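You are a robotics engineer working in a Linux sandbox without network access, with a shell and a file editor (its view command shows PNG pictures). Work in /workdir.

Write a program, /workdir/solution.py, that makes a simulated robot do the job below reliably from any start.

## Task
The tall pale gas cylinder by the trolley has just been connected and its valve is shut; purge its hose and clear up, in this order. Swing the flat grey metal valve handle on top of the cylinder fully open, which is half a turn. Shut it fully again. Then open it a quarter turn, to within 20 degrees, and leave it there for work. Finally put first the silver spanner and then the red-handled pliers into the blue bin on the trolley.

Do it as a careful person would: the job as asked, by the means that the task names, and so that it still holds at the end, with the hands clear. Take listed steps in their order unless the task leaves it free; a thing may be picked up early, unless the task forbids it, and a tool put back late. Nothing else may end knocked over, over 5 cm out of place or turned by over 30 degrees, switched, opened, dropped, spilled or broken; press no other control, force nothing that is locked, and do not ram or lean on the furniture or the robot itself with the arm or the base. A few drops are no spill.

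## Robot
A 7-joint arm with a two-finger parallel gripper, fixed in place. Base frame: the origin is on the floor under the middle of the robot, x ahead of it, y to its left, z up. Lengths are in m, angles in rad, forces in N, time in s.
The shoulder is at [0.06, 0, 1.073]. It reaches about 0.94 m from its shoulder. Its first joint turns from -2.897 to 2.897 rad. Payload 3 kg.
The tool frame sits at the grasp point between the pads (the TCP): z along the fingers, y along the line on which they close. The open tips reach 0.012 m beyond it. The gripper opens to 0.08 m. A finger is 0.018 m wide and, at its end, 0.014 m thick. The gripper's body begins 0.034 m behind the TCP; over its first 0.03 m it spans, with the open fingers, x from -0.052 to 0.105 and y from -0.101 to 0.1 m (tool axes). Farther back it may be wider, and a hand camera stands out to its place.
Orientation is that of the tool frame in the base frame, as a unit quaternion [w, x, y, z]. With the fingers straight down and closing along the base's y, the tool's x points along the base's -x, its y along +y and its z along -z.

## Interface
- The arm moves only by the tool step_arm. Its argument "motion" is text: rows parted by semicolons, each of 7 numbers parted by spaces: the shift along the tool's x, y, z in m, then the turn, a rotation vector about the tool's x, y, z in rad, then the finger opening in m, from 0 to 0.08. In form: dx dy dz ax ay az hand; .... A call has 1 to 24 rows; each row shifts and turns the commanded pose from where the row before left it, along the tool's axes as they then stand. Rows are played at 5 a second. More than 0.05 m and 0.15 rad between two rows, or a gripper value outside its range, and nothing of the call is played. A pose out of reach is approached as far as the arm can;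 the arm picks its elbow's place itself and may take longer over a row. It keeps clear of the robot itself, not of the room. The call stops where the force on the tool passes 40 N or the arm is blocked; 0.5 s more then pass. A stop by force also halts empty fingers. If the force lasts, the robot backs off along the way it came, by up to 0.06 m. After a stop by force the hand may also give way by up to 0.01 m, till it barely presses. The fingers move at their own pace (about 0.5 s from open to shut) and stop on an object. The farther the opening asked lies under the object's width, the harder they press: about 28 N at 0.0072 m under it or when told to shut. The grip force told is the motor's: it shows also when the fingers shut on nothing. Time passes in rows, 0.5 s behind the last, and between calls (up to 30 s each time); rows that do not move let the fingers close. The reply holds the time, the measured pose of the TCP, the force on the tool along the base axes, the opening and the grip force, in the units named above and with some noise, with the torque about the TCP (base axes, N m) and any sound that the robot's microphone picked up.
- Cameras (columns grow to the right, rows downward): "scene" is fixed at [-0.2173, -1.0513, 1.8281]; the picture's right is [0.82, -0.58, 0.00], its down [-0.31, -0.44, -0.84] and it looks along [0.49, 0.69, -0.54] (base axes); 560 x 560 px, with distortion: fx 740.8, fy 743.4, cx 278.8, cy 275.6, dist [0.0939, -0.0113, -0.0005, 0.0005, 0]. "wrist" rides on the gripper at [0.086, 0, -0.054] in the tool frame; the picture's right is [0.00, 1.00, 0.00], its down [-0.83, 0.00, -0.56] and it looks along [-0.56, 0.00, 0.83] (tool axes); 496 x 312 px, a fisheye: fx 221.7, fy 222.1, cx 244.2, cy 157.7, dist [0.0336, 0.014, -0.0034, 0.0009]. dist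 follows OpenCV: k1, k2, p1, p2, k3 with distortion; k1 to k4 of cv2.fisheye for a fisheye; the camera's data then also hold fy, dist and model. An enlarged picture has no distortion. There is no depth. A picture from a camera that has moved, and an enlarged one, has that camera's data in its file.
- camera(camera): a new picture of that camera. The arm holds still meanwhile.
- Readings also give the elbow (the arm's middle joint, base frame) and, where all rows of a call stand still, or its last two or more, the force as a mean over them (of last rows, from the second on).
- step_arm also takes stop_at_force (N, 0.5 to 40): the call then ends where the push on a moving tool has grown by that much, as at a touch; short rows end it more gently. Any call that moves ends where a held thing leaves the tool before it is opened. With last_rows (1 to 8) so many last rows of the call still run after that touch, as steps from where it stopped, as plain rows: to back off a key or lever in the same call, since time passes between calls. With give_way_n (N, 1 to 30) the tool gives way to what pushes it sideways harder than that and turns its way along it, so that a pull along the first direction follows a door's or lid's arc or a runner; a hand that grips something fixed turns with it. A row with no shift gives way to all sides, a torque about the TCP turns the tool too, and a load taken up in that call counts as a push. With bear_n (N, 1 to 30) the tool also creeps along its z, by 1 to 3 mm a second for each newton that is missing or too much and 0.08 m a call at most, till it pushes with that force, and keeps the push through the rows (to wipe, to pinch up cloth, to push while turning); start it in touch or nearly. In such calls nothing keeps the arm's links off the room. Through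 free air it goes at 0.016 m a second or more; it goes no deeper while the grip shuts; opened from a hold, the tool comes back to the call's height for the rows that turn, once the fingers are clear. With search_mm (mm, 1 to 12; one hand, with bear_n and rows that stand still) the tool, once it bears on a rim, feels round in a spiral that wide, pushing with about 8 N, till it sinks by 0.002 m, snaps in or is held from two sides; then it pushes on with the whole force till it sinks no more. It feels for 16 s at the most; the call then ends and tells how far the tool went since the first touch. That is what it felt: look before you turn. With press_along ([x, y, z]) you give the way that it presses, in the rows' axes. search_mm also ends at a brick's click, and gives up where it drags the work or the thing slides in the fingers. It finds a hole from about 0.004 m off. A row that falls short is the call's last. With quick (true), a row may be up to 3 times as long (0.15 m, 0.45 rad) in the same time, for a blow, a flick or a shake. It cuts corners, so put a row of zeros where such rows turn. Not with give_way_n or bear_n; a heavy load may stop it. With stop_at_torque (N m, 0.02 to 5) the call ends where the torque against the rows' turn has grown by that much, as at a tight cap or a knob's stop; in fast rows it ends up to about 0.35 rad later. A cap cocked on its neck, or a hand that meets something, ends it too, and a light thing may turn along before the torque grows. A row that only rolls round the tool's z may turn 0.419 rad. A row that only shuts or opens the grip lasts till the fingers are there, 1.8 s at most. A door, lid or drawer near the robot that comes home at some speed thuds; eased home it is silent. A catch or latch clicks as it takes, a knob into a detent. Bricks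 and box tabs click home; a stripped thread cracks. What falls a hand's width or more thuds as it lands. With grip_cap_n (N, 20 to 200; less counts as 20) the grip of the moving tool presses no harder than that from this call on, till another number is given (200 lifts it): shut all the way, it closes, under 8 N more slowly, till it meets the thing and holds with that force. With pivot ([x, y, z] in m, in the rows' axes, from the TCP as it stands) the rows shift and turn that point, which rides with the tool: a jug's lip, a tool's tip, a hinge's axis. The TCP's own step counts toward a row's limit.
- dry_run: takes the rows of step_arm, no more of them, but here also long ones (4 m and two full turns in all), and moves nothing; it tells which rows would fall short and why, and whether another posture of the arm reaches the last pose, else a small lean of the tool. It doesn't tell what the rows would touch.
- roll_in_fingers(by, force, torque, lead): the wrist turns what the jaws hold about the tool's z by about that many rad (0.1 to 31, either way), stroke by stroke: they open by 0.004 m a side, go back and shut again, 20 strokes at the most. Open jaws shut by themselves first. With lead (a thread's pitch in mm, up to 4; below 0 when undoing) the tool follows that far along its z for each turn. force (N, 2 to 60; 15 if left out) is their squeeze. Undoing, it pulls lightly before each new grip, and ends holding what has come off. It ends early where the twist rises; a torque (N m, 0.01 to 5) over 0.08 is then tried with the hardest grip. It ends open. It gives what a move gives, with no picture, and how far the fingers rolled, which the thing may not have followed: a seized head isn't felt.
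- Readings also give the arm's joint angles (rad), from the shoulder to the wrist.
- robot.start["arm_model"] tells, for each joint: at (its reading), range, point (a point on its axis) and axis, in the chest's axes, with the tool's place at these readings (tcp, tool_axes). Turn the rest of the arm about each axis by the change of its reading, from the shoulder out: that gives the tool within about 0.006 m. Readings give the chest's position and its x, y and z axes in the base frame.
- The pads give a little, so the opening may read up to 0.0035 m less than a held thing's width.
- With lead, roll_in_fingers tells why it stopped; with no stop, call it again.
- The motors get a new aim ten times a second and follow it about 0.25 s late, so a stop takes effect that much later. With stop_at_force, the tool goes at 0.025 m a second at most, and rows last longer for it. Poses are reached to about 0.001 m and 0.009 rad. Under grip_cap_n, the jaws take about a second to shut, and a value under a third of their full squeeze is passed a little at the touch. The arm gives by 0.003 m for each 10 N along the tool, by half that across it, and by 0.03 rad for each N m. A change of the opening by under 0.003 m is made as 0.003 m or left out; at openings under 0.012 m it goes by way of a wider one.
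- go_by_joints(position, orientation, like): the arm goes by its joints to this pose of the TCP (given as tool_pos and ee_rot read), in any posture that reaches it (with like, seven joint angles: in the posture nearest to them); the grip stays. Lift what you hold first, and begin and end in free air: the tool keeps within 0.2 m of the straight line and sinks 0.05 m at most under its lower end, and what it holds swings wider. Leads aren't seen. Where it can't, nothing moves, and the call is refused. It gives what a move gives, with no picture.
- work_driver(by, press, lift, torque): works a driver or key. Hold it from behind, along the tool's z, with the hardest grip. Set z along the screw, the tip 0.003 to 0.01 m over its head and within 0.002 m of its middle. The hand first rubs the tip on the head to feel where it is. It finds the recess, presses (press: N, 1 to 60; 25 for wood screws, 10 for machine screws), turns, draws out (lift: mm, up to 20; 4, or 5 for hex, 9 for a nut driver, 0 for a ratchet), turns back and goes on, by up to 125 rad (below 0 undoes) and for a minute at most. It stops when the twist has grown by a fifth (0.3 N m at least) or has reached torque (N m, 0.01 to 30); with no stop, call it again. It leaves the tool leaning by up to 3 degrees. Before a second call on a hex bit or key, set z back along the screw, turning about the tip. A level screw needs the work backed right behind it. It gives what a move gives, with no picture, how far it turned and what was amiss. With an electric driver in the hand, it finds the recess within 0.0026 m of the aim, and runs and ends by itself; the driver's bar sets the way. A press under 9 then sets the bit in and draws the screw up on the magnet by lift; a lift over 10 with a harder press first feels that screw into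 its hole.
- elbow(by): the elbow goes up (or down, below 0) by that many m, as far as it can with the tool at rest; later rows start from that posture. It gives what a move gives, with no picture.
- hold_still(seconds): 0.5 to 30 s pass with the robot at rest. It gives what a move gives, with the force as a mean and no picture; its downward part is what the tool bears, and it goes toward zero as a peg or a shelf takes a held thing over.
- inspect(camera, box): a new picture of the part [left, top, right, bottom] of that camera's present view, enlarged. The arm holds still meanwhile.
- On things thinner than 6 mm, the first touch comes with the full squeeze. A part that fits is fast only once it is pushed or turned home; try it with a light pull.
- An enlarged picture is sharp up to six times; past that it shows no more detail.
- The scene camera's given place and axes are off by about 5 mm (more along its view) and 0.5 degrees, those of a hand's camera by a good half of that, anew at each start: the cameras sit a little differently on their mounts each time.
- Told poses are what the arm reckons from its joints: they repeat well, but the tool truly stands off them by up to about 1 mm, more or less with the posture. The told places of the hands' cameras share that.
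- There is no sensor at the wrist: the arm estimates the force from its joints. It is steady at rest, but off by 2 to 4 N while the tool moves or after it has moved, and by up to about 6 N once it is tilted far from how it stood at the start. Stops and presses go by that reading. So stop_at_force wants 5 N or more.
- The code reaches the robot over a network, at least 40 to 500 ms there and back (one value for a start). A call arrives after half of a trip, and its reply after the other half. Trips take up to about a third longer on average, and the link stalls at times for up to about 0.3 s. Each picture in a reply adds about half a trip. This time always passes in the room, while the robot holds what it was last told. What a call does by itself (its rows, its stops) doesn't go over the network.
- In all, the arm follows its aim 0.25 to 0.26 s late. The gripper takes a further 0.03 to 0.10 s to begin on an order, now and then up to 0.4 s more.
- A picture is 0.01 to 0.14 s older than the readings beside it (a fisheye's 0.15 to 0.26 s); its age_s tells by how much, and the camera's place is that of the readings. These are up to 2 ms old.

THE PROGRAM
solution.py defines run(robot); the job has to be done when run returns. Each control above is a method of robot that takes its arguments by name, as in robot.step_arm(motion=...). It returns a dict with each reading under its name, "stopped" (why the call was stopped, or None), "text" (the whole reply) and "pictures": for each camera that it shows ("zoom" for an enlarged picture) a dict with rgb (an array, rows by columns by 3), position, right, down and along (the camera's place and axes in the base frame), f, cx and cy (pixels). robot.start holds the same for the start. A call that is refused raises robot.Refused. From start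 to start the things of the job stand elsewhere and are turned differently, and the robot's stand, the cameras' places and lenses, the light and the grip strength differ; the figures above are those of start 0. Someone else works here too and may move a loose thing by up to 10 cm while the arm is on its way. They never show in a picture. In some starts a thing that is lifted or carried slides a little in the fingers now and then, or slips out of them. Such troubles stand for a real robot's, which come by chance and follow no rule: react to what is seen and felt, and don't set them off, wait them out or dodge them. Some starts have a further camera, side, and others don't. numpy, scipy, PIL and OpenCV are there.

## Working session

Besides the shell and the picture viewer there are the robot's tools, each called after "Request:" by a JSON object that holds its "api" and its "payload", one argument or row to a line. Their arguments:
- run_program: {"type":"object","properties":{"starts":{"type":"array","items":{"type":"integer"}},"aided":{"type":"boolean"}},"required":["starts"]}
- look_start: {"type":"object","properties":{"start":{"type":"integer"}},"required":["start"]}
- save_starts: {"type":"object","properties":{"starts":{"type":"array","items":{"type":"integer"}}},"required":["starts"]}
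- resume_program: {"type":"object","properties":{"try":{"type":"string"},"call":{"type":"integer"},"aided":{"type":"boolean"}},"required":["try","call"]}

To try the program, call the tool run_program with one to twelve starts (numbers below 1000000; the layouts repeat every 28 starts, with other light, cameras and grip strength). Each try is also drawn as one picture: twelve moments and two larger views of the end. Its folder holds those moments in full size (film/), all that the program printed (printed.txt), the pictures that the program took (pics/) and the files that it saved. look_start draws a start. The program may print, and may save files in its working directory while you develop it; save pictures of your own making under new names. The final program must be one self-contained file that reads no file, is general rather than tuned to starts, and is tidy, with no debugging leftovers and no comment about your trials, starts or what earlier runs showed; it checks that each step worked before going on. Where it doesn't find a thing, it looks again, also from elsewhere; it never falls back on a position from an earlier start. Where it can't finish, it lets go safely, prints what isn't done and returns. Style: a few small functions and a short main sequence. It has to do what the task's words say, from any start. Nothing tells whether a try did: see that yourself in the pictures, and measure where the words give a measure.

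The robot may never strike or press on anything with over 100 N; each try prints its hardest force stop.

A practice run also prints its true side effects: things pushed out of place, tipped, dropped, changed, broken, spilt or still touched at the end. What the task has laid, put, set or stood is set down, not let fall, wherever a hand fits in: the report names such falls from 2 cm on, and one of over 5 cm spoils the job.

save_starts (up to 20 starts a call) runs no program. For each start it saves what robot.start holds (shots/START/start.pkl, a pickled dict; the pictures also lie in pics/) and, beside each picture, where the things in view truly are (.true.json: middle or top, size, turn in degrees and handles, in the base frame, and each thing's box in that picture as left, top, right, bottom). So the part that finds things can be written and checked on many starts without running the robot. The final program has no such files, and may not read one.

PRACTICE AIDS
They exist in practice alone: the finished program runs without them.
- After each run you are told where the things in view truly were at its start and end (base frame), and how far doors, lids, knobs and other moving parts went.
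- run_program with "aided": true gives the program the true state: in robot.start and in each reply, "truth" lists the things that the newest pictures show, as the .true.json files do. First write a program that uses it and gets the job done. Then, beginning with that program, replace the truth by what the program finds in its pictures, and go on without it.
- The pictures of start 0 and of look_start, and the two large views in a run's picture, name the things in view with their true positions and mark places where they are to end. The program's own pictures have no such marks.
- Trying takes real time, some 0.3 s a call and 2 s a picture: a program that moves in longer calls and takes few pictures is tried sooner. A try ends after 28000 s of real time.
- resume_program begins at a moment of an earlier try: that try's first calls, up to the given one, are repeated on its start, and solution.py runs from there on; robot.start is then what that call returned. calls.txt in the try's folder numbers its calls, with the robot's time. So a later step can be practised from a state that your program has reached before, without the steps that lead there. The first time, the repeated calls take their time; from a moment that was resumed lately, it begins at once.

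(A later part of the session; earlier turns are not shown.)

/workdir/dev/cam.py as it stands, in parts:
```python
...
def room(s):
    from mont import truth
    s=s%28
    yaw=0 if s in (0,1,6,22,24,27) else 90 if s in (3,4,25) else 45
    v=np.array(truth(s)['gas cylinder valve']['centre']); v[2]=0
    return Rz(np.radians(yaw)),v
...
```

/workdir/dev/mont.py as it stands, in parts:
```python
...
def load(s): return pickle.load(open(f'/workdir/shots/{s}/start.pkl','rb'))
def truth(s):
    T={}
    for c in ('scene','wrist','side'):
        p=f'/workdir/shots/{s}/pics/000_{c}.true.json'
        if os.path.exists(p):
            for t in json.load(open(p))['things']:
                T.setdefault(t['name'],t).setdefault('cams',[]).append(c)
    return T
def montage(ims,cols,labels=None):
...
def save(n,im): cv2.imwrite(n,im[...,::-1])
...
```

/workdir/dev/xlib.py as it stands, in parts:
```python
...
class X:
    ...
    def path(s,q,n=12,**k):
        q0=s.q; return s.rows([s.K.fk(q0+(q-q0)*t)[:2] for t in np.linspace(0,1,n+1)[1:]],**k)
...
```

```bash
mkdir -p /workdir/src; cd /workdir; cat > src/1_head.py <<'E'
"""Purge the gas cylinder's hose, then put the spanner and the pliers into the blue bin.

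The valve wheel is too far off for a grip from above, so the hand takes it from the side and
turns it in short strokes, reading its angle from the spokes. The hand is wider than the bin,
so each tool is held near one end and propped inside it, foot on the floor and head against
the opposite wall, which leaves it no height to fall.
"""
from collections import namedtuple
from itertools import product

import cv2
import numpy as np
from scipy.ndimage import map_coordinates
from scipy.optimize import minimize
from scipy.spatial.transform import Rotation

UP = np.array([0.0, 0.0, 1.0])
DEG = np.pi / 180
OPEN = 0.08

WHEEL_HEIGHT = 1.39                      # rough; the pictures give the exact one
WHEEL_RING, WHEEL_TUBE, WHEEL_SPOKE = 0.031, 0.005, 0.0035
TROLLEY_HEIGHT = 0.849
TROLLEY_HALF = np.array([0.283, 0.375])
BIN_HALF = np.array([0.075, 0.1175, 0.0625])
BIN_WALL = 0.003

Pose = namedtuple("Pose", "at axes")
Box = namedtuple("Box", "at axes half")


class Failed(Exception):
    """A step of the job can't be finished."""


# ---------------------------------------------------------------- geometry

def turn(axis, angle):
    x, y, z = axis
    cross = np.array([[0, -z, y], [z, 0, -x], [-y, x, 0]])
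    return np.eye(3) + np.sin(angle) * cross + (1 - np.cos(angle)) * cross @ cross


def to_base(frame, points):
    return np.asarray(points) @ frame.axes.T + frame.at


def to_frame(frame, points):
    return (np.asarray(points) - frame.at) @ frame.axes


def shifted(pose, by):
    return Pose(pose.at + by, pose.axes)


def wrapped(angle, period=2 * np.pi):
    return (angle + period / 2) % period - period / 2


def heading(vector):
    return np.arctan2(vector[1], vector[0])


def clearance(points, boxes, radius=0.0):
    """The least distance from balls round the points to the boxes; below 0 where they cut."""
    least = np.inf
    for box in boxes:
        beyond = np.abs(to_frame(box, points)) - box.half
        distance = np.linalg.norm(beyond.clip(min=0), axis=1) + beyond.max(axis=1).clip(max=0)
        least = min(least, (distance - radius).min())
    return least


E
cat > src/2_vision.py <<'E'
# ---------------------------------------------------------------- outlines
# An outline is two rows of complex numbers: points in a plane and the normals there.

def line(*corners, spacing=0.002):
    parts = []
    for a, b in zip(corners, corners[1:]):
        points = np.linspace(a, b, int(abs(b - a) / spacing) + 1, endpoint=False)
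        parts.append([points, np.full(len(points), 1j * (b - a) / abs(b - a))])
    return np.hstack(parts)


def arc(centre, radius, start, end):
    normals = np.exp(1j * np.arange(start * DEG, end * DEG, 0.001 / radius))
    return np.array([centre + radius * normals, normals])


def mirrored(*parts):
    half = np.hstack(parts)
    return np.hstack([half, half.conj()])


def trolley_outline():
    corner = complex(*TROLLEY_HALF)
    return mirrored(line(corner.real, corner, -corner.conjugate(), -corner.real, spacing=0.01))


def bar_edges(middle, radius, slant):
    """Both edges of a round bar as a slanting view casts them on the bar's own plane."""
    points, normals = middle
    reach = radius * np.hypot(1, (normals * np.conj(slant)).real) * normals
    return np.hstack([[points + reach, normals], [points - reach, normals]])


def ring_outline(slant):
    return bar_edges(arc(0, WHEEL_RING, 0, 360), WHEEL_TUBE, slant)


def spokes_outline(angle, slant):
    ways = np.exp(1j * (angle + np.arange(4) * np.pi / 2))
    return bar_edges(np.hstack([line(0.012 * way, 0.024 * way, spacing=0.001) for way in ways]),
                     WHEEL_SPOKE, slant)


# ---------------------------------------------------------------- pictures

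def project(picture, points):
    """The pixels at which points of the base frame appear."""
    offset = np.asarray(points) - picture["position"]
    x, y, z = (offset @ np.asarray(picture[axis]) for axis in ("right", "down", "along"))
    k = picture.get("dist", np.zeros(4))
    aside = np.hypot(x, y) + 1e-9
    if picture.get("model") == "fisheye":
        r = np.arctan2(aside, z).clip(max=1.5)
        r = r * (1 + k[0] * r**2 + k[1] * r**4 + k[2] * r**6 + k[3] * r**8)
    else:
        r = aside / np.maximum(z, 1e-3)
        r = r * (1 + k[0] * r.clip(max=2)**2 + k[1] * r.clip(max=2)**4)
    return np.stack([picture["cx"] + picture["f"] * r * x / aside,
                     picture["cy"] + picture.get("fy", picture["f"]) * r * y / aside], axis=-1)


def grown(mask, pixels):
    disc = cv2.getStructuringElement(cv2.MORPH_ELLIPSE, (2 * int(pixels) + 1,) * 2)
    return cv2.dilate(mask.astype(np.uint8), disc) > 0


def climb(score, start, steps):
    """The nearest maximum of a function, as (value, arguments)."""
    simplex = np.vstack([np.zeros(len(steps)), np.eye(len(steps))])
    best = minimize(lambda x: -score(*(start + x * steps)), simplex[0], method="Nelder-Mead",
                    options={"initial_simplex": simplex, "xatol": 0.02, "fatol": 1e-4})
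    return -best.fun, start + best.x * steps


class Plan:
    """A picture redrawn to scale on a plane. Spots on it are complex numbers, in metres."""

    def __init__(self, picture, centre, reach, step, axes=np.eye(3)):
        self.frame, self.step = Pose(np.asarray(centre, float), axes), step
        self.middle = int(reach / step)
        self.eye = to_frame(self.frame, picture["position"])
        x, y = np.meshgrid(*[np.arange(-self.middle, self.middle + 1) * step] * 2)
        self.spots = x + 1j * y
        self.points = to_base(self.frame, np.dstack([x, y, 0 * x]))
        pixels = project(picture, self.points).astype(np.float32)
        self.seen = ((pixels >= 0) & (pixels < picture["rgb"].shape[1::-1])).all(axis=2)
        self.rgb = cv2.remap(picture["rgb"].astype(np.float32), pixels, None, cv2.INTER_LINEAR)
        red, green, blue = self.rgb.transpose(2, 0, 1)
        self.blue = blue > 1.2 * np.maximum(red, 0.95 * green) + 6
        self.red = red > 1.75 * np.maximum(green, blue) + 8
        self.edges = self._edges() * ~grown(~self.seen, 4)

    def _edges(self):
        """Edge strength from 0 to 1, with twice the edge normal's angle as its phase."""
        smooth = cv2.GaussianBlur(np.log(self.rgb + 20), (0, 0), 1.0)
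        down, right = np.gradient(smooth, axis=(0, 1))
        doubled = ((right + 1j * down) ** 2).mean(axis=2)
        return doubled / (np.abs(doubled) + 0.03 * np.sqrt(np.abs(doubled)) + 1e-4)

    def sample(self, layer, spots):
        cells = spots / self.step + self.middle * (1 + 1j)
        return map_coordinates(layer, [cells.imag, cells.real], order=1)

    def cast(self, points):
        """The spots on the plane in line with the camera and these points."""
        rays = to_frame(self.frame, points) - self.eye
        hits = self.eye - rays * self.eye[2] / np.minimum(rays[:, 2:], -1e-3)
        return hits[:, 0] + 1j * hits[:, 1]

    def slant(self, spot):
        return (spot - complex(*self.eye[:2])) / self.eye[2]

    def pose(self, spot, angle, scale=1.0):
        """The pose of a thing that shows at this spot, so many times its true size."""
        local = self.eye + ([spot.real, spot.imag, 0] - self.eye) / scale
        return Pose(to_base(self.frame, local), self.frame.axes @ turn(UP, angle))

    def score(self, outline, spot, angle, scale=1.0):
        points, normals = outline * np.exp(1j * angle)
        return (self.sample(self.edges, spot + scale * points) * normals.conj() ** 2).real.mean()

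    def score_map(self, outline, angle):
        points, normals = outline * np.exp(1j * angle)
        half = int(np.abs(points).max() / self.step) + 1
        cells = np.round(points / self.step) + half * (1 + 1j)
        stencil = np.zeros((2 * half + 1, 2 * half + 1, 1), np.complex64)
        np.add.at(stencil, (cells.imag.astype(int), cells.real.astype(int), 0), normals ** 2)
        edges = np.pad(self.edges, half).astype(np.complex64)[..., None]
        return cv2.matchTemplate(edges.view(np.float32), stencil.view(np.float32),
                                 cv2.TM_CCORR) / len(points)

    def match(self, outline, angles, where=True):
        """The best fit of an outline with its middle in the given region, as (score, pose)."""
        peaks = []
        for angle in angles:
            scores = self.score_map(outline, angle) * where
            spot = self.spots.flat[scores.argmax()]
            peaks.append((scores.max(), spot.real, spot.imag, angle))
        fits = [climb(lambda x, y, angle: self.score(outline, x + 1j * y, angle),
                      peak[1:], [self.step, self.step, DEG]) for peak in sorted(peaks)[-6:]]
        score, (x, y, angle) = max(fits, key=lambda fit: fit[0])
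        return score, self.pose(x + 1j * y, angle)


# ---------------------------------------------------------------- things in pictures

def wheel_candidates(picture, centre, count=3):
    plan = Plan(picture, centre, 0.4, 0.0025)
    scores = plan.score_map(ring_outline(plan.slant(0)), 0)
    for _ in range(count):
        spot = plan.spots.flat[scores.argmax()]
        scores[np.abs(plan.spots - spot) < 0.03] = 0
        yield plan.pose(spot, 0).at


def fit_wheel(picture, near):
    """The wheel close to a point, as (score, centre); its apparent size gives its distance."""
    plan = Plan(picture, near, 0.075, 0.0008)
    ring = ring_outline(plan.slant(0))
    fits = []
    for scale in (0.9, 1.0, 1.1):
        spot = plan.spots.flat[plan.score_map(ring * [[scale], [1]], 0).argmax()]
        fits.append(climb(lambda x, y, size: plan.score(ring, x + 1j * y, 0, size),
                          [spot.real, spot.imag, scale], [0.001, 0.001, 0.02]))
    score, (x, y, scale) = max(fits, key=lambda fit: fit[0])
    return score, plan.pose(x + 1j * y, 0, scale).at


def fit_spokes(picture, centre):
    """The direction of the wheel's spokes, as (score, angle within a quarter turn)."""
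    plan = Plan(picture, centre, 0.04, 0.0006)
    return max((plan.score(spokes_outline(angle, plan.slant(0)), 0, 0), angle)
               for angle in np.arange(0, 90, 0.5) * DEG)


def bin_silhouette(plan, pose):
    corners = plan.cast(to_base(pose, np.array(list(product((-1, 1), repeat=3))) * BIN_HALF))
    hull = cv2.convexHull(np.float32([corners.real, corners.imag]).T, returnPoints=False)[:, 0]
    return line(*corners[hull], corners[hull[0]], spacing=0.004)


def fit_bin(picture, near, reach):
    """The blue bin within reach of a point, as (score, box)."""
    plan = Plan(picture, [*near[:2], TROLLEY_HEIGHT + BIN_HALF[2]], reach + 0.25, 0.002)
    blue = plan.blue.astype(np.float32)
    bulk = cv2.blur(blue, (75, 75)) - cv2.blur(blue, (225, 225))
    spot = plan.spots.flat[(bulk * (np.abs(plan.spots) < reach)).argmax()]

    def fit(start, width):
        layer = cv2.GaussianBlur(blue, (0, 0), width / plan.step / 1.5)

        def contrast(x, y, angle):
            points, inward = bin_silhouette(plan, plan.pose(x + 1j * y, angle))
            return np.mean(plan.sample(layer, points + width * inward)
                           - plan.sample(layer, points - width * inward))
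        return climb(contrast, start, [width, width, 10 * width])

    rough = [fit([spot.real, spot.imag, angle * DEG], 0.02)[1] for angle in range(0, 180, 30)]
    score, (x, y, angle) = max((fit(start, 0.004) for start in rough), key=lambda f: f[0])
    return score, Box(*plan.pose(x + 1j * y, angle), BIN_HALF)


def fit_trolley(picture, bin_box):
    """The trolley's top under the bin, as (score, box)."""
    plan = Plan(picture, [*bin_box.at[:2], TROLLEY_HEIGHT], 0.85, 0.005)
    score, pose = plan.match(trolley_outline(), np.arange(0, 180, 1.5) * DEG,
                             np.abs(plan.spots) < 0.38)
    return score, Box(pose.at - 0.1 * UP, pose.axes, np.append(TROLLEY_HALF, 0.1))


E
cat > /tmp/a.py <<'E'
import sys,glob,time; sys.path.insert(0,'dev')
from mont import *; from cam import room
exec(open('src/1_head.py').read()+open('src/2_vision.py').read())
np.set_printoptions(precision=4,suppress=True,linewidth=200)
v=np.array([.703,-.42,1.391]); ims=[]
for f in sorted(glob.glob('runs/004_start5/*wrist.pkl')):
    p=pickle.load(open(f,'rb')); s,c=fit_wheel(p,v); ss,a=fit_spokes(p,c); print(f[-16:],round(s,2),c-v,round(ss,2),a/DEG)
    pl=Plan(p,c,.05,.00033); im=pl.rgb.astype(np.uint8)
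    for q in np.hstack([ring_outline(pl.slant(0)),spokes_outline(a,pl.slant(0))])[0]/pl.step+pl.middle*(1+1j): cv2.circle(im,(int(round(q.real)),int(round(q.imag))),0,(0,255,0))
    ims.append(im)
save('dev/m.png',montage(ims[2:7]+ims[-1:],6))
for s in range(40):
    d=load(s);T=truth(s)['parts bin'];p=d['pictures']['wrist'];t=time.time()
    sc,b=fit_bin(p,np.array([.06,0,0]),.9); st,tr=fit_trolley(p,b); R,vv=room(s)
    print(s,'bin %.2f'%sc,(b.at-T['centre'])[:2],'%.1f'%(wrapped(heading(b.axes[:,0])-T['yaw']*DEG,np.pi)/DEG),'trolley %.2f'%st,((tr.at-vv)@R)[:2],'%.1f'%(wrapped(heading(tr.axes[:,0]@R),np.pi)/DEG),'%.1fs'%(time.time()-t))
E
python3 /tmp/a.py
```

```text
rt5/00_wrist.pkl 0.14 [ 0.0184  0.0275 -0.0583] 0.04 14.999999999999998
01_zoomwrist.pkl 0.5 [ 0.0049 -0.0047 -0.0115] 0.51 44.5
rt5/02_wrist.pkl 0.56 [ 0.0098 -0.0059 -0.009 ] 0.66 43.5
03_zoomwrist.pkl 0.56 [ 0.0055 -0.0063 -0.008 ] 0.7 44.0
rt5/04_wrist.pkl 0.54 [ 0.0052 -0.004  -0.0048] 0.59 44.5
05_zoomwrist.pkl 0.6 [ 0.0047 -0.0056 -0.0069] 0.7 44.0
rt5/11_wrist.pkl 0.58 [ 0.0047 -0.0026 -0.005 ] 0.69 45.0
rt5/12_wrist.pkl 0.59 [ 0.0045 -0.0041 -0.0052] 0.74 44.5
rt5/14_wrist.pkl 0.58 [ 0.0065 -0.0001 -0.0069] 0.67 79.5
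0 bin 0.61 [-0.0086 -0.0048] -0.2 trolley 0.58 [0.4318 0.7217] -0.4 1.7s
1 bin 0.45 [ 0.0106 -0.0059] -0.1 trolley 0.61 [0.517  0.7236] -0.5 1.6s
2 bin 0.36 [ 0.0067 -0.0002] -0.3 trolley 0.47 [0.4726 0.7286] 0.0 1.7s
3 bin 0.38 [0.0022 0.0105] -0.1 trolley 0.44 [0.4455 0.7338] 0.0 1.6s
4 bin 0.40 [-0.0045 -0.0108] 0.2 trolley 0.56 [0.2642 0.7336] 0.0 1.8s
5 bin 0.32 [ 0.0231 -0.0039] -1.1 trolley 0.55 [0.3765 0.7613] -0.7 1.6s
6 bin 0.42 [0.0041 0.0036] 1.0 trolley 0.63 [0.3694 0.6907] -0.5 1.7s
7 bin 0.51 [-0.0053  0.0027] -1.5 trolley 0.52 [0.4104 0.7313] -0.2 1.6s
8 bin 0.38 [ 0.0041 -0.0107] 0.1 trolley 0.60 [0.5196 0.7251] -0.5 1.7s
9 bin 0.50 [-0.0034 -0.    ] 0.0 trolley 0.66 [0.4856 0.7276] -0.4 1.6s
10 bin 0.38 [0.0104 0.0126] 0.5 trolley 0.49 [0.4266 0.7226] -0.5 1.6s
11 bin 0.29 [-0.0516 -0.0297] -89.9 trolley 0.72 [0.5412 0.7314] -0.0 1.5s
12 bin 0.52 [-0.001   0.0184] 0.1 trolley 0.54 [0.2924 0.7341] -0.3 1.7s
13 bin 0.54 [-0.0052  0.0038] 0.0 trolley 0.63 [0.523  0.7345] -0.3 1.6s
14 bin 0.55 [-0.0024  0.0013] -1.0 trolley 0.65 [0.5142 0.732 ] -0.4 1.7s
15 bin 0.52 [-0.0022  0.0139] -1.2 trolley 0.53 [0.3729 0.7727] -0.7 1.6s
16 bin 0.49 [0.0036 0.0089] 0.4 trolley 0.52 [0.3306 0.7245] -0.6 1.6s
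17 bin 0.35 [-0.0026 -0.003 ] -0.8 trolley 0.55 [0.5091 0.7282] -0.6 1.6s
18 bin 0.18 [0.0687 0.0165] -88.9 trolley 0.54 [0.3197 0.7295] 0.2 1.7s
19 bin 0.42 [-0.0014  0.0072] -1.8 trolley 0.65 [0.4919 0.7286] -0.1 1.5s
20 bin 0.41 [-0.0088  0.0018] -0.3 trolley 0.53 [0.3695 0.7021] -0.6 1.7s
21 bin 0.35 [-0.0066 -0.0049] 0.6 trolley 0.56 [0.5362 0.7253] 0.0 1.6s
22 bin 0.37 [ 0.0186 -0.0024] 3.1 trolley 0.64 [0.4239 0.7253] -0.6 1.7s
23 bin 0.34 [-0.0158  0.0097] -0.2 trolley 0.48 [0.4586 0.7303] -0.5 1.6s
24 bin 0.59 [0.0112 0.0095] 0.3 trolley 0.71 [0.3732 0.7746] -0.0 1.7s
25 bin 0.64 [-0.003  -0.0037] 0.9 trolley 0.55 [0.3223 0.733 ] -0.0 1.5s
26 bin 0.54 [ 0.001  -0.0035] 0.9 trolley 0.66 [0.4696 0.7248] -0.3 1.7s
27 bin 0.46 [-0.0053 -0.0026] 0.7 trolley 0.61 [0.531  0.7221] -0.1 1.6s
28 bin 0.63 [-0.0089 -0.0067] -0.4 trolley 0.57 [0.4343 0.7207] -0.5 1.7s
29 bin 0.42 [0.0177 0.003 ] 0.6 trolley 0.59 [0.5189 0.7308] -0.4 1.5s
30 bin 0.36 [0.0095 0.0007] -0.1 trolley 0.46 [0.473  0.7296] -0.5 1.7s
31 bin 0.32 [-0.0128 -0.0003] 0.2 trolley 0.32 [0.4482 0.7292] -0.8 1.6s
32 bin 0.42 [0.0008 0.0037] -0.0 trolley 0.54 [0.2738 0.7282] -0.0 1.6s
33 bin 0.60 [ 0.0033 -0.0076] -0.4 trolley 0.59 [0.3735 0.7529] -0.3 1.6s
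34 bin 0.55 [-0.0025 -0.0044] -0.2 trolley 0.62 [0.3695 0.6856] -0.0 1.6s
35 bin 0.29 [0.0486 0.0543] -89.3 trolley 0.53 [0.4199 0.7235] -0.3 1.6s
36 bin 0.36 [-0.0081  0.0071] 0.5 trolley 0.66 [0.5129 0.7312] -0.4 1.7s
37 bin 0.41 [-0.0044  0.0011] -2.5 trolley 0.53 [0.4868 0.7347] -0.3 1.6s
38 bin 0.43 [-0.01   -0.0055] 0.7 trolley 0.45 [0.4299 0.7304] -0.8 1.6s
39 bin 0.39 [-0.0031 -0.0064] -0.1 trolley 0.71 [0.5386 0.7321] -0.4 1.6s
```

View /workdir/dev/m.png

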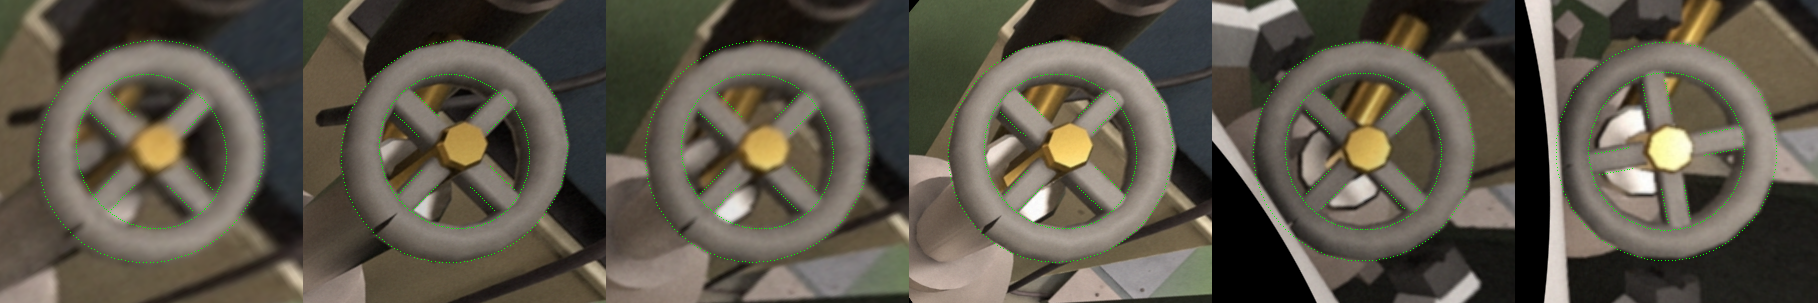

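```bash
cd /workdir && ls . dev src runs && cat src/1_head.py src/2_vision.py
```

```text
.:
dev
pics
runs
shots
solution.py
src
start0

dev:
cam.py
fit.py
kin.py
m.png
mk.sh
mont.py
pk.py
room.png
scene0.png
scene12.png
scene24.png
side.png
wrist.png
x1.py
x2.py
x3.py
x4.py
x5.py
x6.py
xlib.py

runs:
003_start5
004_start5
005_start7
006_start7
007_start5
007_start7
008_start7
009_start7

src:
1_head.py
2_vision.py
"""Purge the gas cylinder's hose, then put the spanner and the pliers into the blue bin.

The valve wheel is too far off for a grip from above, so the hand takes it from the side and
turns it in short strokes, reading its angle from the spokes. The hand is wider than the bin,
so each tool is held near one end and propped inside it, foot on the floor and head against
the opposite wall, which leaves it no height to fall.
"""
from collections import namedtuple
from itertools import product

import cv2
import numpy as np
from scipy.ndimage import map_coordinates
from scipy.optimize import minimize
from scipy.spatial.transform import Rotation

UP = np.array([0.0, 0.0, 1.0])
DEG = np.pi / 180
OPEN = 0.08

WHEEL_HEIGHT = 1.39                      # rough; the pictures give the exact one
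WHEEL_RING, WHEEL_TUBE, WHEEL_SPOKE = 0.031, 0.005, 0.0035
TROLLEY_HEIGHT = 0.849
TROLLEY_HALF = np.array([0.283, 0.375])
BIN_HALF = np.array([0.075, 0.1175, 0.0625])
BIN_WALL = 0.003

Pose = namedtuple("Pose", "at axes")
Box = namedtuple("Box", "at axes half")


class Failed(Exception):
    """A step of the job can't be finished."""


# ---------------------------------------------------------------- geometry

def turn(axis, angle):
    x, y, z = axis
    cross = np.array([[0, -z, y], [z, 0, -x], [-y, x, 0]])
    return np.eye(3) + np.sin(angle) * cross + (1 - np.cos(angle)) * cross @ cross


def to_base(frame, points):
    return np.asarray(points) @ frame.axes.T + frame.at


def to_frame(frame, points):
    return (np.asarray(points) - frame.at) @ frame.axes


def shifted(pose, by):
    return Pose(pose.at + by, pose.axes)


def wrapped(angle, period=2 * np.pi):
    return (angle + period / 2) % period - period / 2


def heading(vector):
    return np.arctan2(vector[1], vector[0])


def clearance(points, boxes, radius=0.0):
    """The least distance from balls round the points to the boxes; below 0 where they cut."""
    least = np.inf
    for box in boxes:
        beyond = np.abs(to_frame(box, points)) - box.half
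        distance = np.linalg.norm(beyond.clip(min=0), axis=1) + beyond.max(axis=1).clip(max=0)
        least = min(least, (distance - radius).min())
    return least


# ---------------------------------------------------------------- outlines
# An outline is two rows of complex numbers: points in a plane and the normals there.

def line(*corners, spacing=0.002):
    parts = []
    for a, b in zip(corners, corners[1:]):
        points = np.linspace(a, b, int(abs(b - a) / spacing) + 1, endpoint=False)
        parts.append([points, np.full(len(points), 1j * (b - a) / abs(b - a))])
    return np.hstack(parts)


def arc(centre, radius, start, end):
    normals = np.exp(1j * np.arange(start * DEG, end * DEG, 0.001 / radius))
    return np.array([centre + radius * normals, normals])


def mirrored(*parts):
    half = np.hstack(parts)
    return np.hstack([half, half.conj()])


def trolley_outline():
    corner = complex(*TROLLEY_HALF)
    return mirrored(line(corner.real, corner, -corner.conjugate(), -corner.real, spacing=0.01))


def bar_edges(middle, radius, slant):
    """Both edges of a round bar as a slanting view casts them on the bar's own plane."""
    points, normals = middle
    reach = radius * np.hypot(1, (normals * np.conj(slant)).real) * normals
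    return np.hstack([[points + reach, normals], [points - reach, normals]])


def ring_outline(slant):
    return bar_edges(arc(0, WHEEL_RING, 0, 360), WHEEL_TUBE, slant)


def spokes_outline(angle, slant):
    ways = np.exp(1j * (angle + np.arange(4) * np.pi / 2))
    return bar_edges(np.hstack([line(0.012 * way, 0.024 * way, spacing=0.001) for way in ways]),
                     WHEEL_SPOKE, slant)


# ---------------------------------------------------------------- pictures

def project(picture, points):
    """The pixels at which points of the base frame appear."""
    offset = np.asarray(points) - picture["position"]
    x, y, z = (offset @ np.asarray(picture[axis]) for axis in ("right", "down", "along"))
    k = picture.get("dist", np.zeros(4))
    aside = np.hypot(x, y) + 1e-9
    if picture.get("model") == "fisheye":
        r = np.arctan2(aside, z).clip(max=1.5)
        r = r * (1 + k[0] * r**2 + k[1] * r**4 + k[2] * r**6 + k[3] * r**8)
    else:
        r = aside / np.maximum(z, 1e-3)
        r = r * (1 + k[0] * r.clip(max=2)**2 + k[1] * r.clip(max=2)**4)
    return np.stack([picture["cx"] + picture["f"] * r * x / aside,
                     picture["cy"] + picture.get("fy", picture["f"]) * r * y / aside], axis=-1)


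def grown(mask, pixels):
    disc = cv2.getStructuringElement(cv2.MORPH_ELLIPSE, (2 * int(pixels) + 1,) * 2)
    return cv2.dilate(mask.astype(np.uint8), disc) > 0


def climb(score, start, steps):
    """The nearest maximum of a function, as (value, arguments)."""
    simplex = np.vstack([np.zeros(len(steps)), np.eye(len(steps))])
    best = minimize(lambda x: -score(*(start + x * steps)), simplex[0], method="Nelder-Mead",
                    options={"initial_simplex": simplex, "xatol": 0.02, "fatol": 1e-4})
    return -best.fun, start + best.x * steps


class Plan:
    """A picture redrawn to scale on a plane. Spots on it are complex numbers, in metres."""

    def __init__(self, picture, centre, reach, step, axes=np.eye(3)):
        self.frame, self.step = Pose(np.asarray(centre, float), axes), step
        self.middle = int(reach / step)
        self.eye = to_frame(self.frame, picture["position"])
        x, y = np.meshgrid(*[np.arange(-self.middle, self.middle + 1) * step] * 2)
        self.spots = x + 1j * y
        self.points = to_base(self.frame, np.dstack([x, y, 0 * x]))
        pixels = project(picture, self.points).astype(np.float32)
        self.seen = ((pixels >= 0) & (pixels < picture["rgb"].shape[1::-1])).all(axis=2)
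        self.rgb = cv2.remap(picture["rgb"].astype(np.float32), pixels, None, cv2.INTER_LINEAR)
        red, green, blue = self.rgb.transpose(2, 0, 1)
        self.blue = blue > 1.2 * np.maximum(red, 0.95 * green) + 6
        self.red = red > 1.75 * np.maximum(green, blue) + 8
        self.edges = self._edges() * ~grown(~self.seen, 4)

    def _edges(self):
        """Edge strength from 0 to 1, with twice the edge normal's angle as its phase."""
        smooth = cv2.GaussianBlur(np.log(self.rgb + 20), (0, 0), 1.0)
        down, right = np.gradient(smooth, axis=(0, 1))
        doubled = ((right + 1j * down) ** 2).mean(axis=2)
        return doubled / (np.abs(doubled) + 0.03 * np.sqrt(np.abs(doubled)) + 1e-4)

    def sample(self, layer, spots):
        cells = spots / self.step + self.middle * (1 + 1j)
        return map_coordinates(layer, [cells.imag, cells.real], order=1)

    def cast(self, points):
        """The spots on the plane in line with the camera and these points."""
        rays = to_frame(self.frame, points) - self.eye
        hits = self.eye - rays * self.eye[2] / np.minimum(rays[:, 2:], -1e-3)
        return hits[:, 0] + 1j * hits[:, 1]

    def slant(self, spot):
        return (spot - complex(*self.eye[:2])) / self.eye[2]

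    def pose(self, spot, angle, scale=1.0):
        """The pose of a thing that shows at this spot, so many times its true size."""
        local = self.eye + ([spot.real, spot.imag, 0] - self.eye) / scale
        return Pose(to_base(self.frame, local), self.frame.axes @ turn(UP, angle))

    def score(self, outline, spot, angle, scale=1.0):
        points, normals = outline * np.exp(1j * angle)
        return (self.sample(self.edges, spot + scale * points) * normals.conj() ** 2).real.mean()

    def score_map(self, outline, angle):
        points, normals = outline * np.exp(1j * angle)
        half = int(np.abs(points).max() / self.step) + 1
        cells = np.round(points / self.step) + half * (1 + 1j)
        stencil = np.zeros((2 * half + 1, 2 * half + 1, 1), np.complex64)
        np.add.at(stencil, (cells.imag.astype(int), cells.real.astype(int), 0), normals ** 2)
        edges = np.pad(self.edges, half).astype(np.complex64)[..., None]
        return cv2.matchTemplate(edges.view(np.float32), stencil.view(np.float32),
                                 cv2.TM_CCORR) / len(points)

    def match(self, outline, angles, where=True):
        """The best fit of an outline with its middle in the given region, as (score, pose)."""
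        peaks = []
        for angle in angles:
            scores = self.score_map(outline, angle) * where
            spot = self.spots.flat[scores.argmax()]
            peaks.append((scores.max(), spot.real, spot.imag, angle))
        fits = [climb(lambda x, y, angle: self.score(outline, x + 1j * y, angle),
                      peak[1:], [self.step, self.step, DEG]) for peak in sorted(peaks)[-6:]]
        score, (x, y, angle) = max(fits, key=lambda fit: fit[0])
        return score, self.pose(x + 1j * y, angle)


# ---------------------------------------------------------------- things in pictures

def wheel_candidates(picture, centre, count=3):
    plan = Plan(picture, centre, 0.4, 0.0025)
    scores = plan.score_map(ring_outline(plan.slant(0)), 0)
    for _ in range(count):
        spot = plan.spots.flat[scores.argmax()]
        scores[np.abs(plan.spots - spot) < 0.03] = 0
        yield plan.pose(spot, 0).at


def fit_wheel(picture, near):
    """The wheel close to a point, as (score, centre); its apparent size gives its distance."""
    plan = Plan(picture, near, 0.075, 0.0008)
    ring = ring_outline(plan.slant(0))
    fits = []
    for scale in (0.9, 1.0, 1.1):
        spot = plan.spots.flat[plan.score_map(ring * [[scale], [1]], 0).argmax()]
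        fits.append(climb(lambda x, y, size: plan.score(ring, x + 1j * y, 0, size),
                          [spot.real, spot.imag, scale], [0.001, 0.001, 0.02]))
    score, (x, y, scale) = max(fits, key=lambda fit: fit[0])
    return score, plan.pose(x + 1j * y, 0, scale).at


def fit_spokes(picture, centre):
    """The direction of the wheel's spokes, as (score, angle within a quarter turn)."""
    plan = Plan(picture, centre, 0.04, 0.0006)
    return max((plan.score(spokes_outline(angle, plan.slant(0)), 0, 0), angle)
               for angle in np.arange(0, 90, 0.5) * DEG)


def bin_silhouette(plan, pose):
    corners = plan.cast(to_base(pose, np.array(list(product((-1, 1), repeat=3))) * BIN_HALF))
    hull = cv2.convexHull(np.float32([corners.real, corners.imag]).T, returnPoints=False)[:, 0]
    return line(*corners[hull], corners[hull[0]], spacing=0.004)


def fit_bin(picture, near, reach):
    """The blue bin within reach of a point, as (score, box)."""
    plan = Plan(picture, [*near[:2], TROLLEY_HEIGHT + BIN_HALF[2]], reach + 0.25, 0.002)
    blue = plan.blue.astype(np.float32)
    bulk = cv2.blur(blue, (75, 75)) - cv2.blur(blue, (225, 225))
    spot = plan.spots.flat[(bulk * (np.abs(plan.spots) < reach)).argmax()]

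    def fit(start, width):
        layer = cv2.GaussianBlur(blue, (0, 0), width / plan.step / 1.5)

        def contrast(x, y, angle):
            points, inward = bin_silhouette(plan, plan.pose(x + 1j * y, angle))
            return np.mean(plan.sample(layer, points + width * inward)
                           - plan.sample(layer, points - width * inward))
        return climb(contrast, start, [width, width, 10 * width])

    rough = [fit([spot.real, spot.imag, angle * DEG], 0.02)[1] for angle in range(0, 180, 30)]
    score, (x, y, angle) = max((fit(start, 0.004) for start in rough), key=lambda f: f[0])
    return score, Box(*plan.pose(x + 1j * y, angle), BIN_HALF)


def fit_trolley(picture, bin_box):
    """The trolley's top under the bin, as (score, box)."""
    plan = Plan(picture, [*bin_box.at[:2], TROLLEY_HEIGHT], 0.85, 0.005)
    score, pose = plan.match(trolley_outline(), np.arange(0, 180, 1.5) * DEG,
                             np.abs(plan.spots) < 0.38)
    return score, Box(pose.at - 0.1 * UP, pose.axes, np.append(TROLLEY_HALF, 0.1))
```

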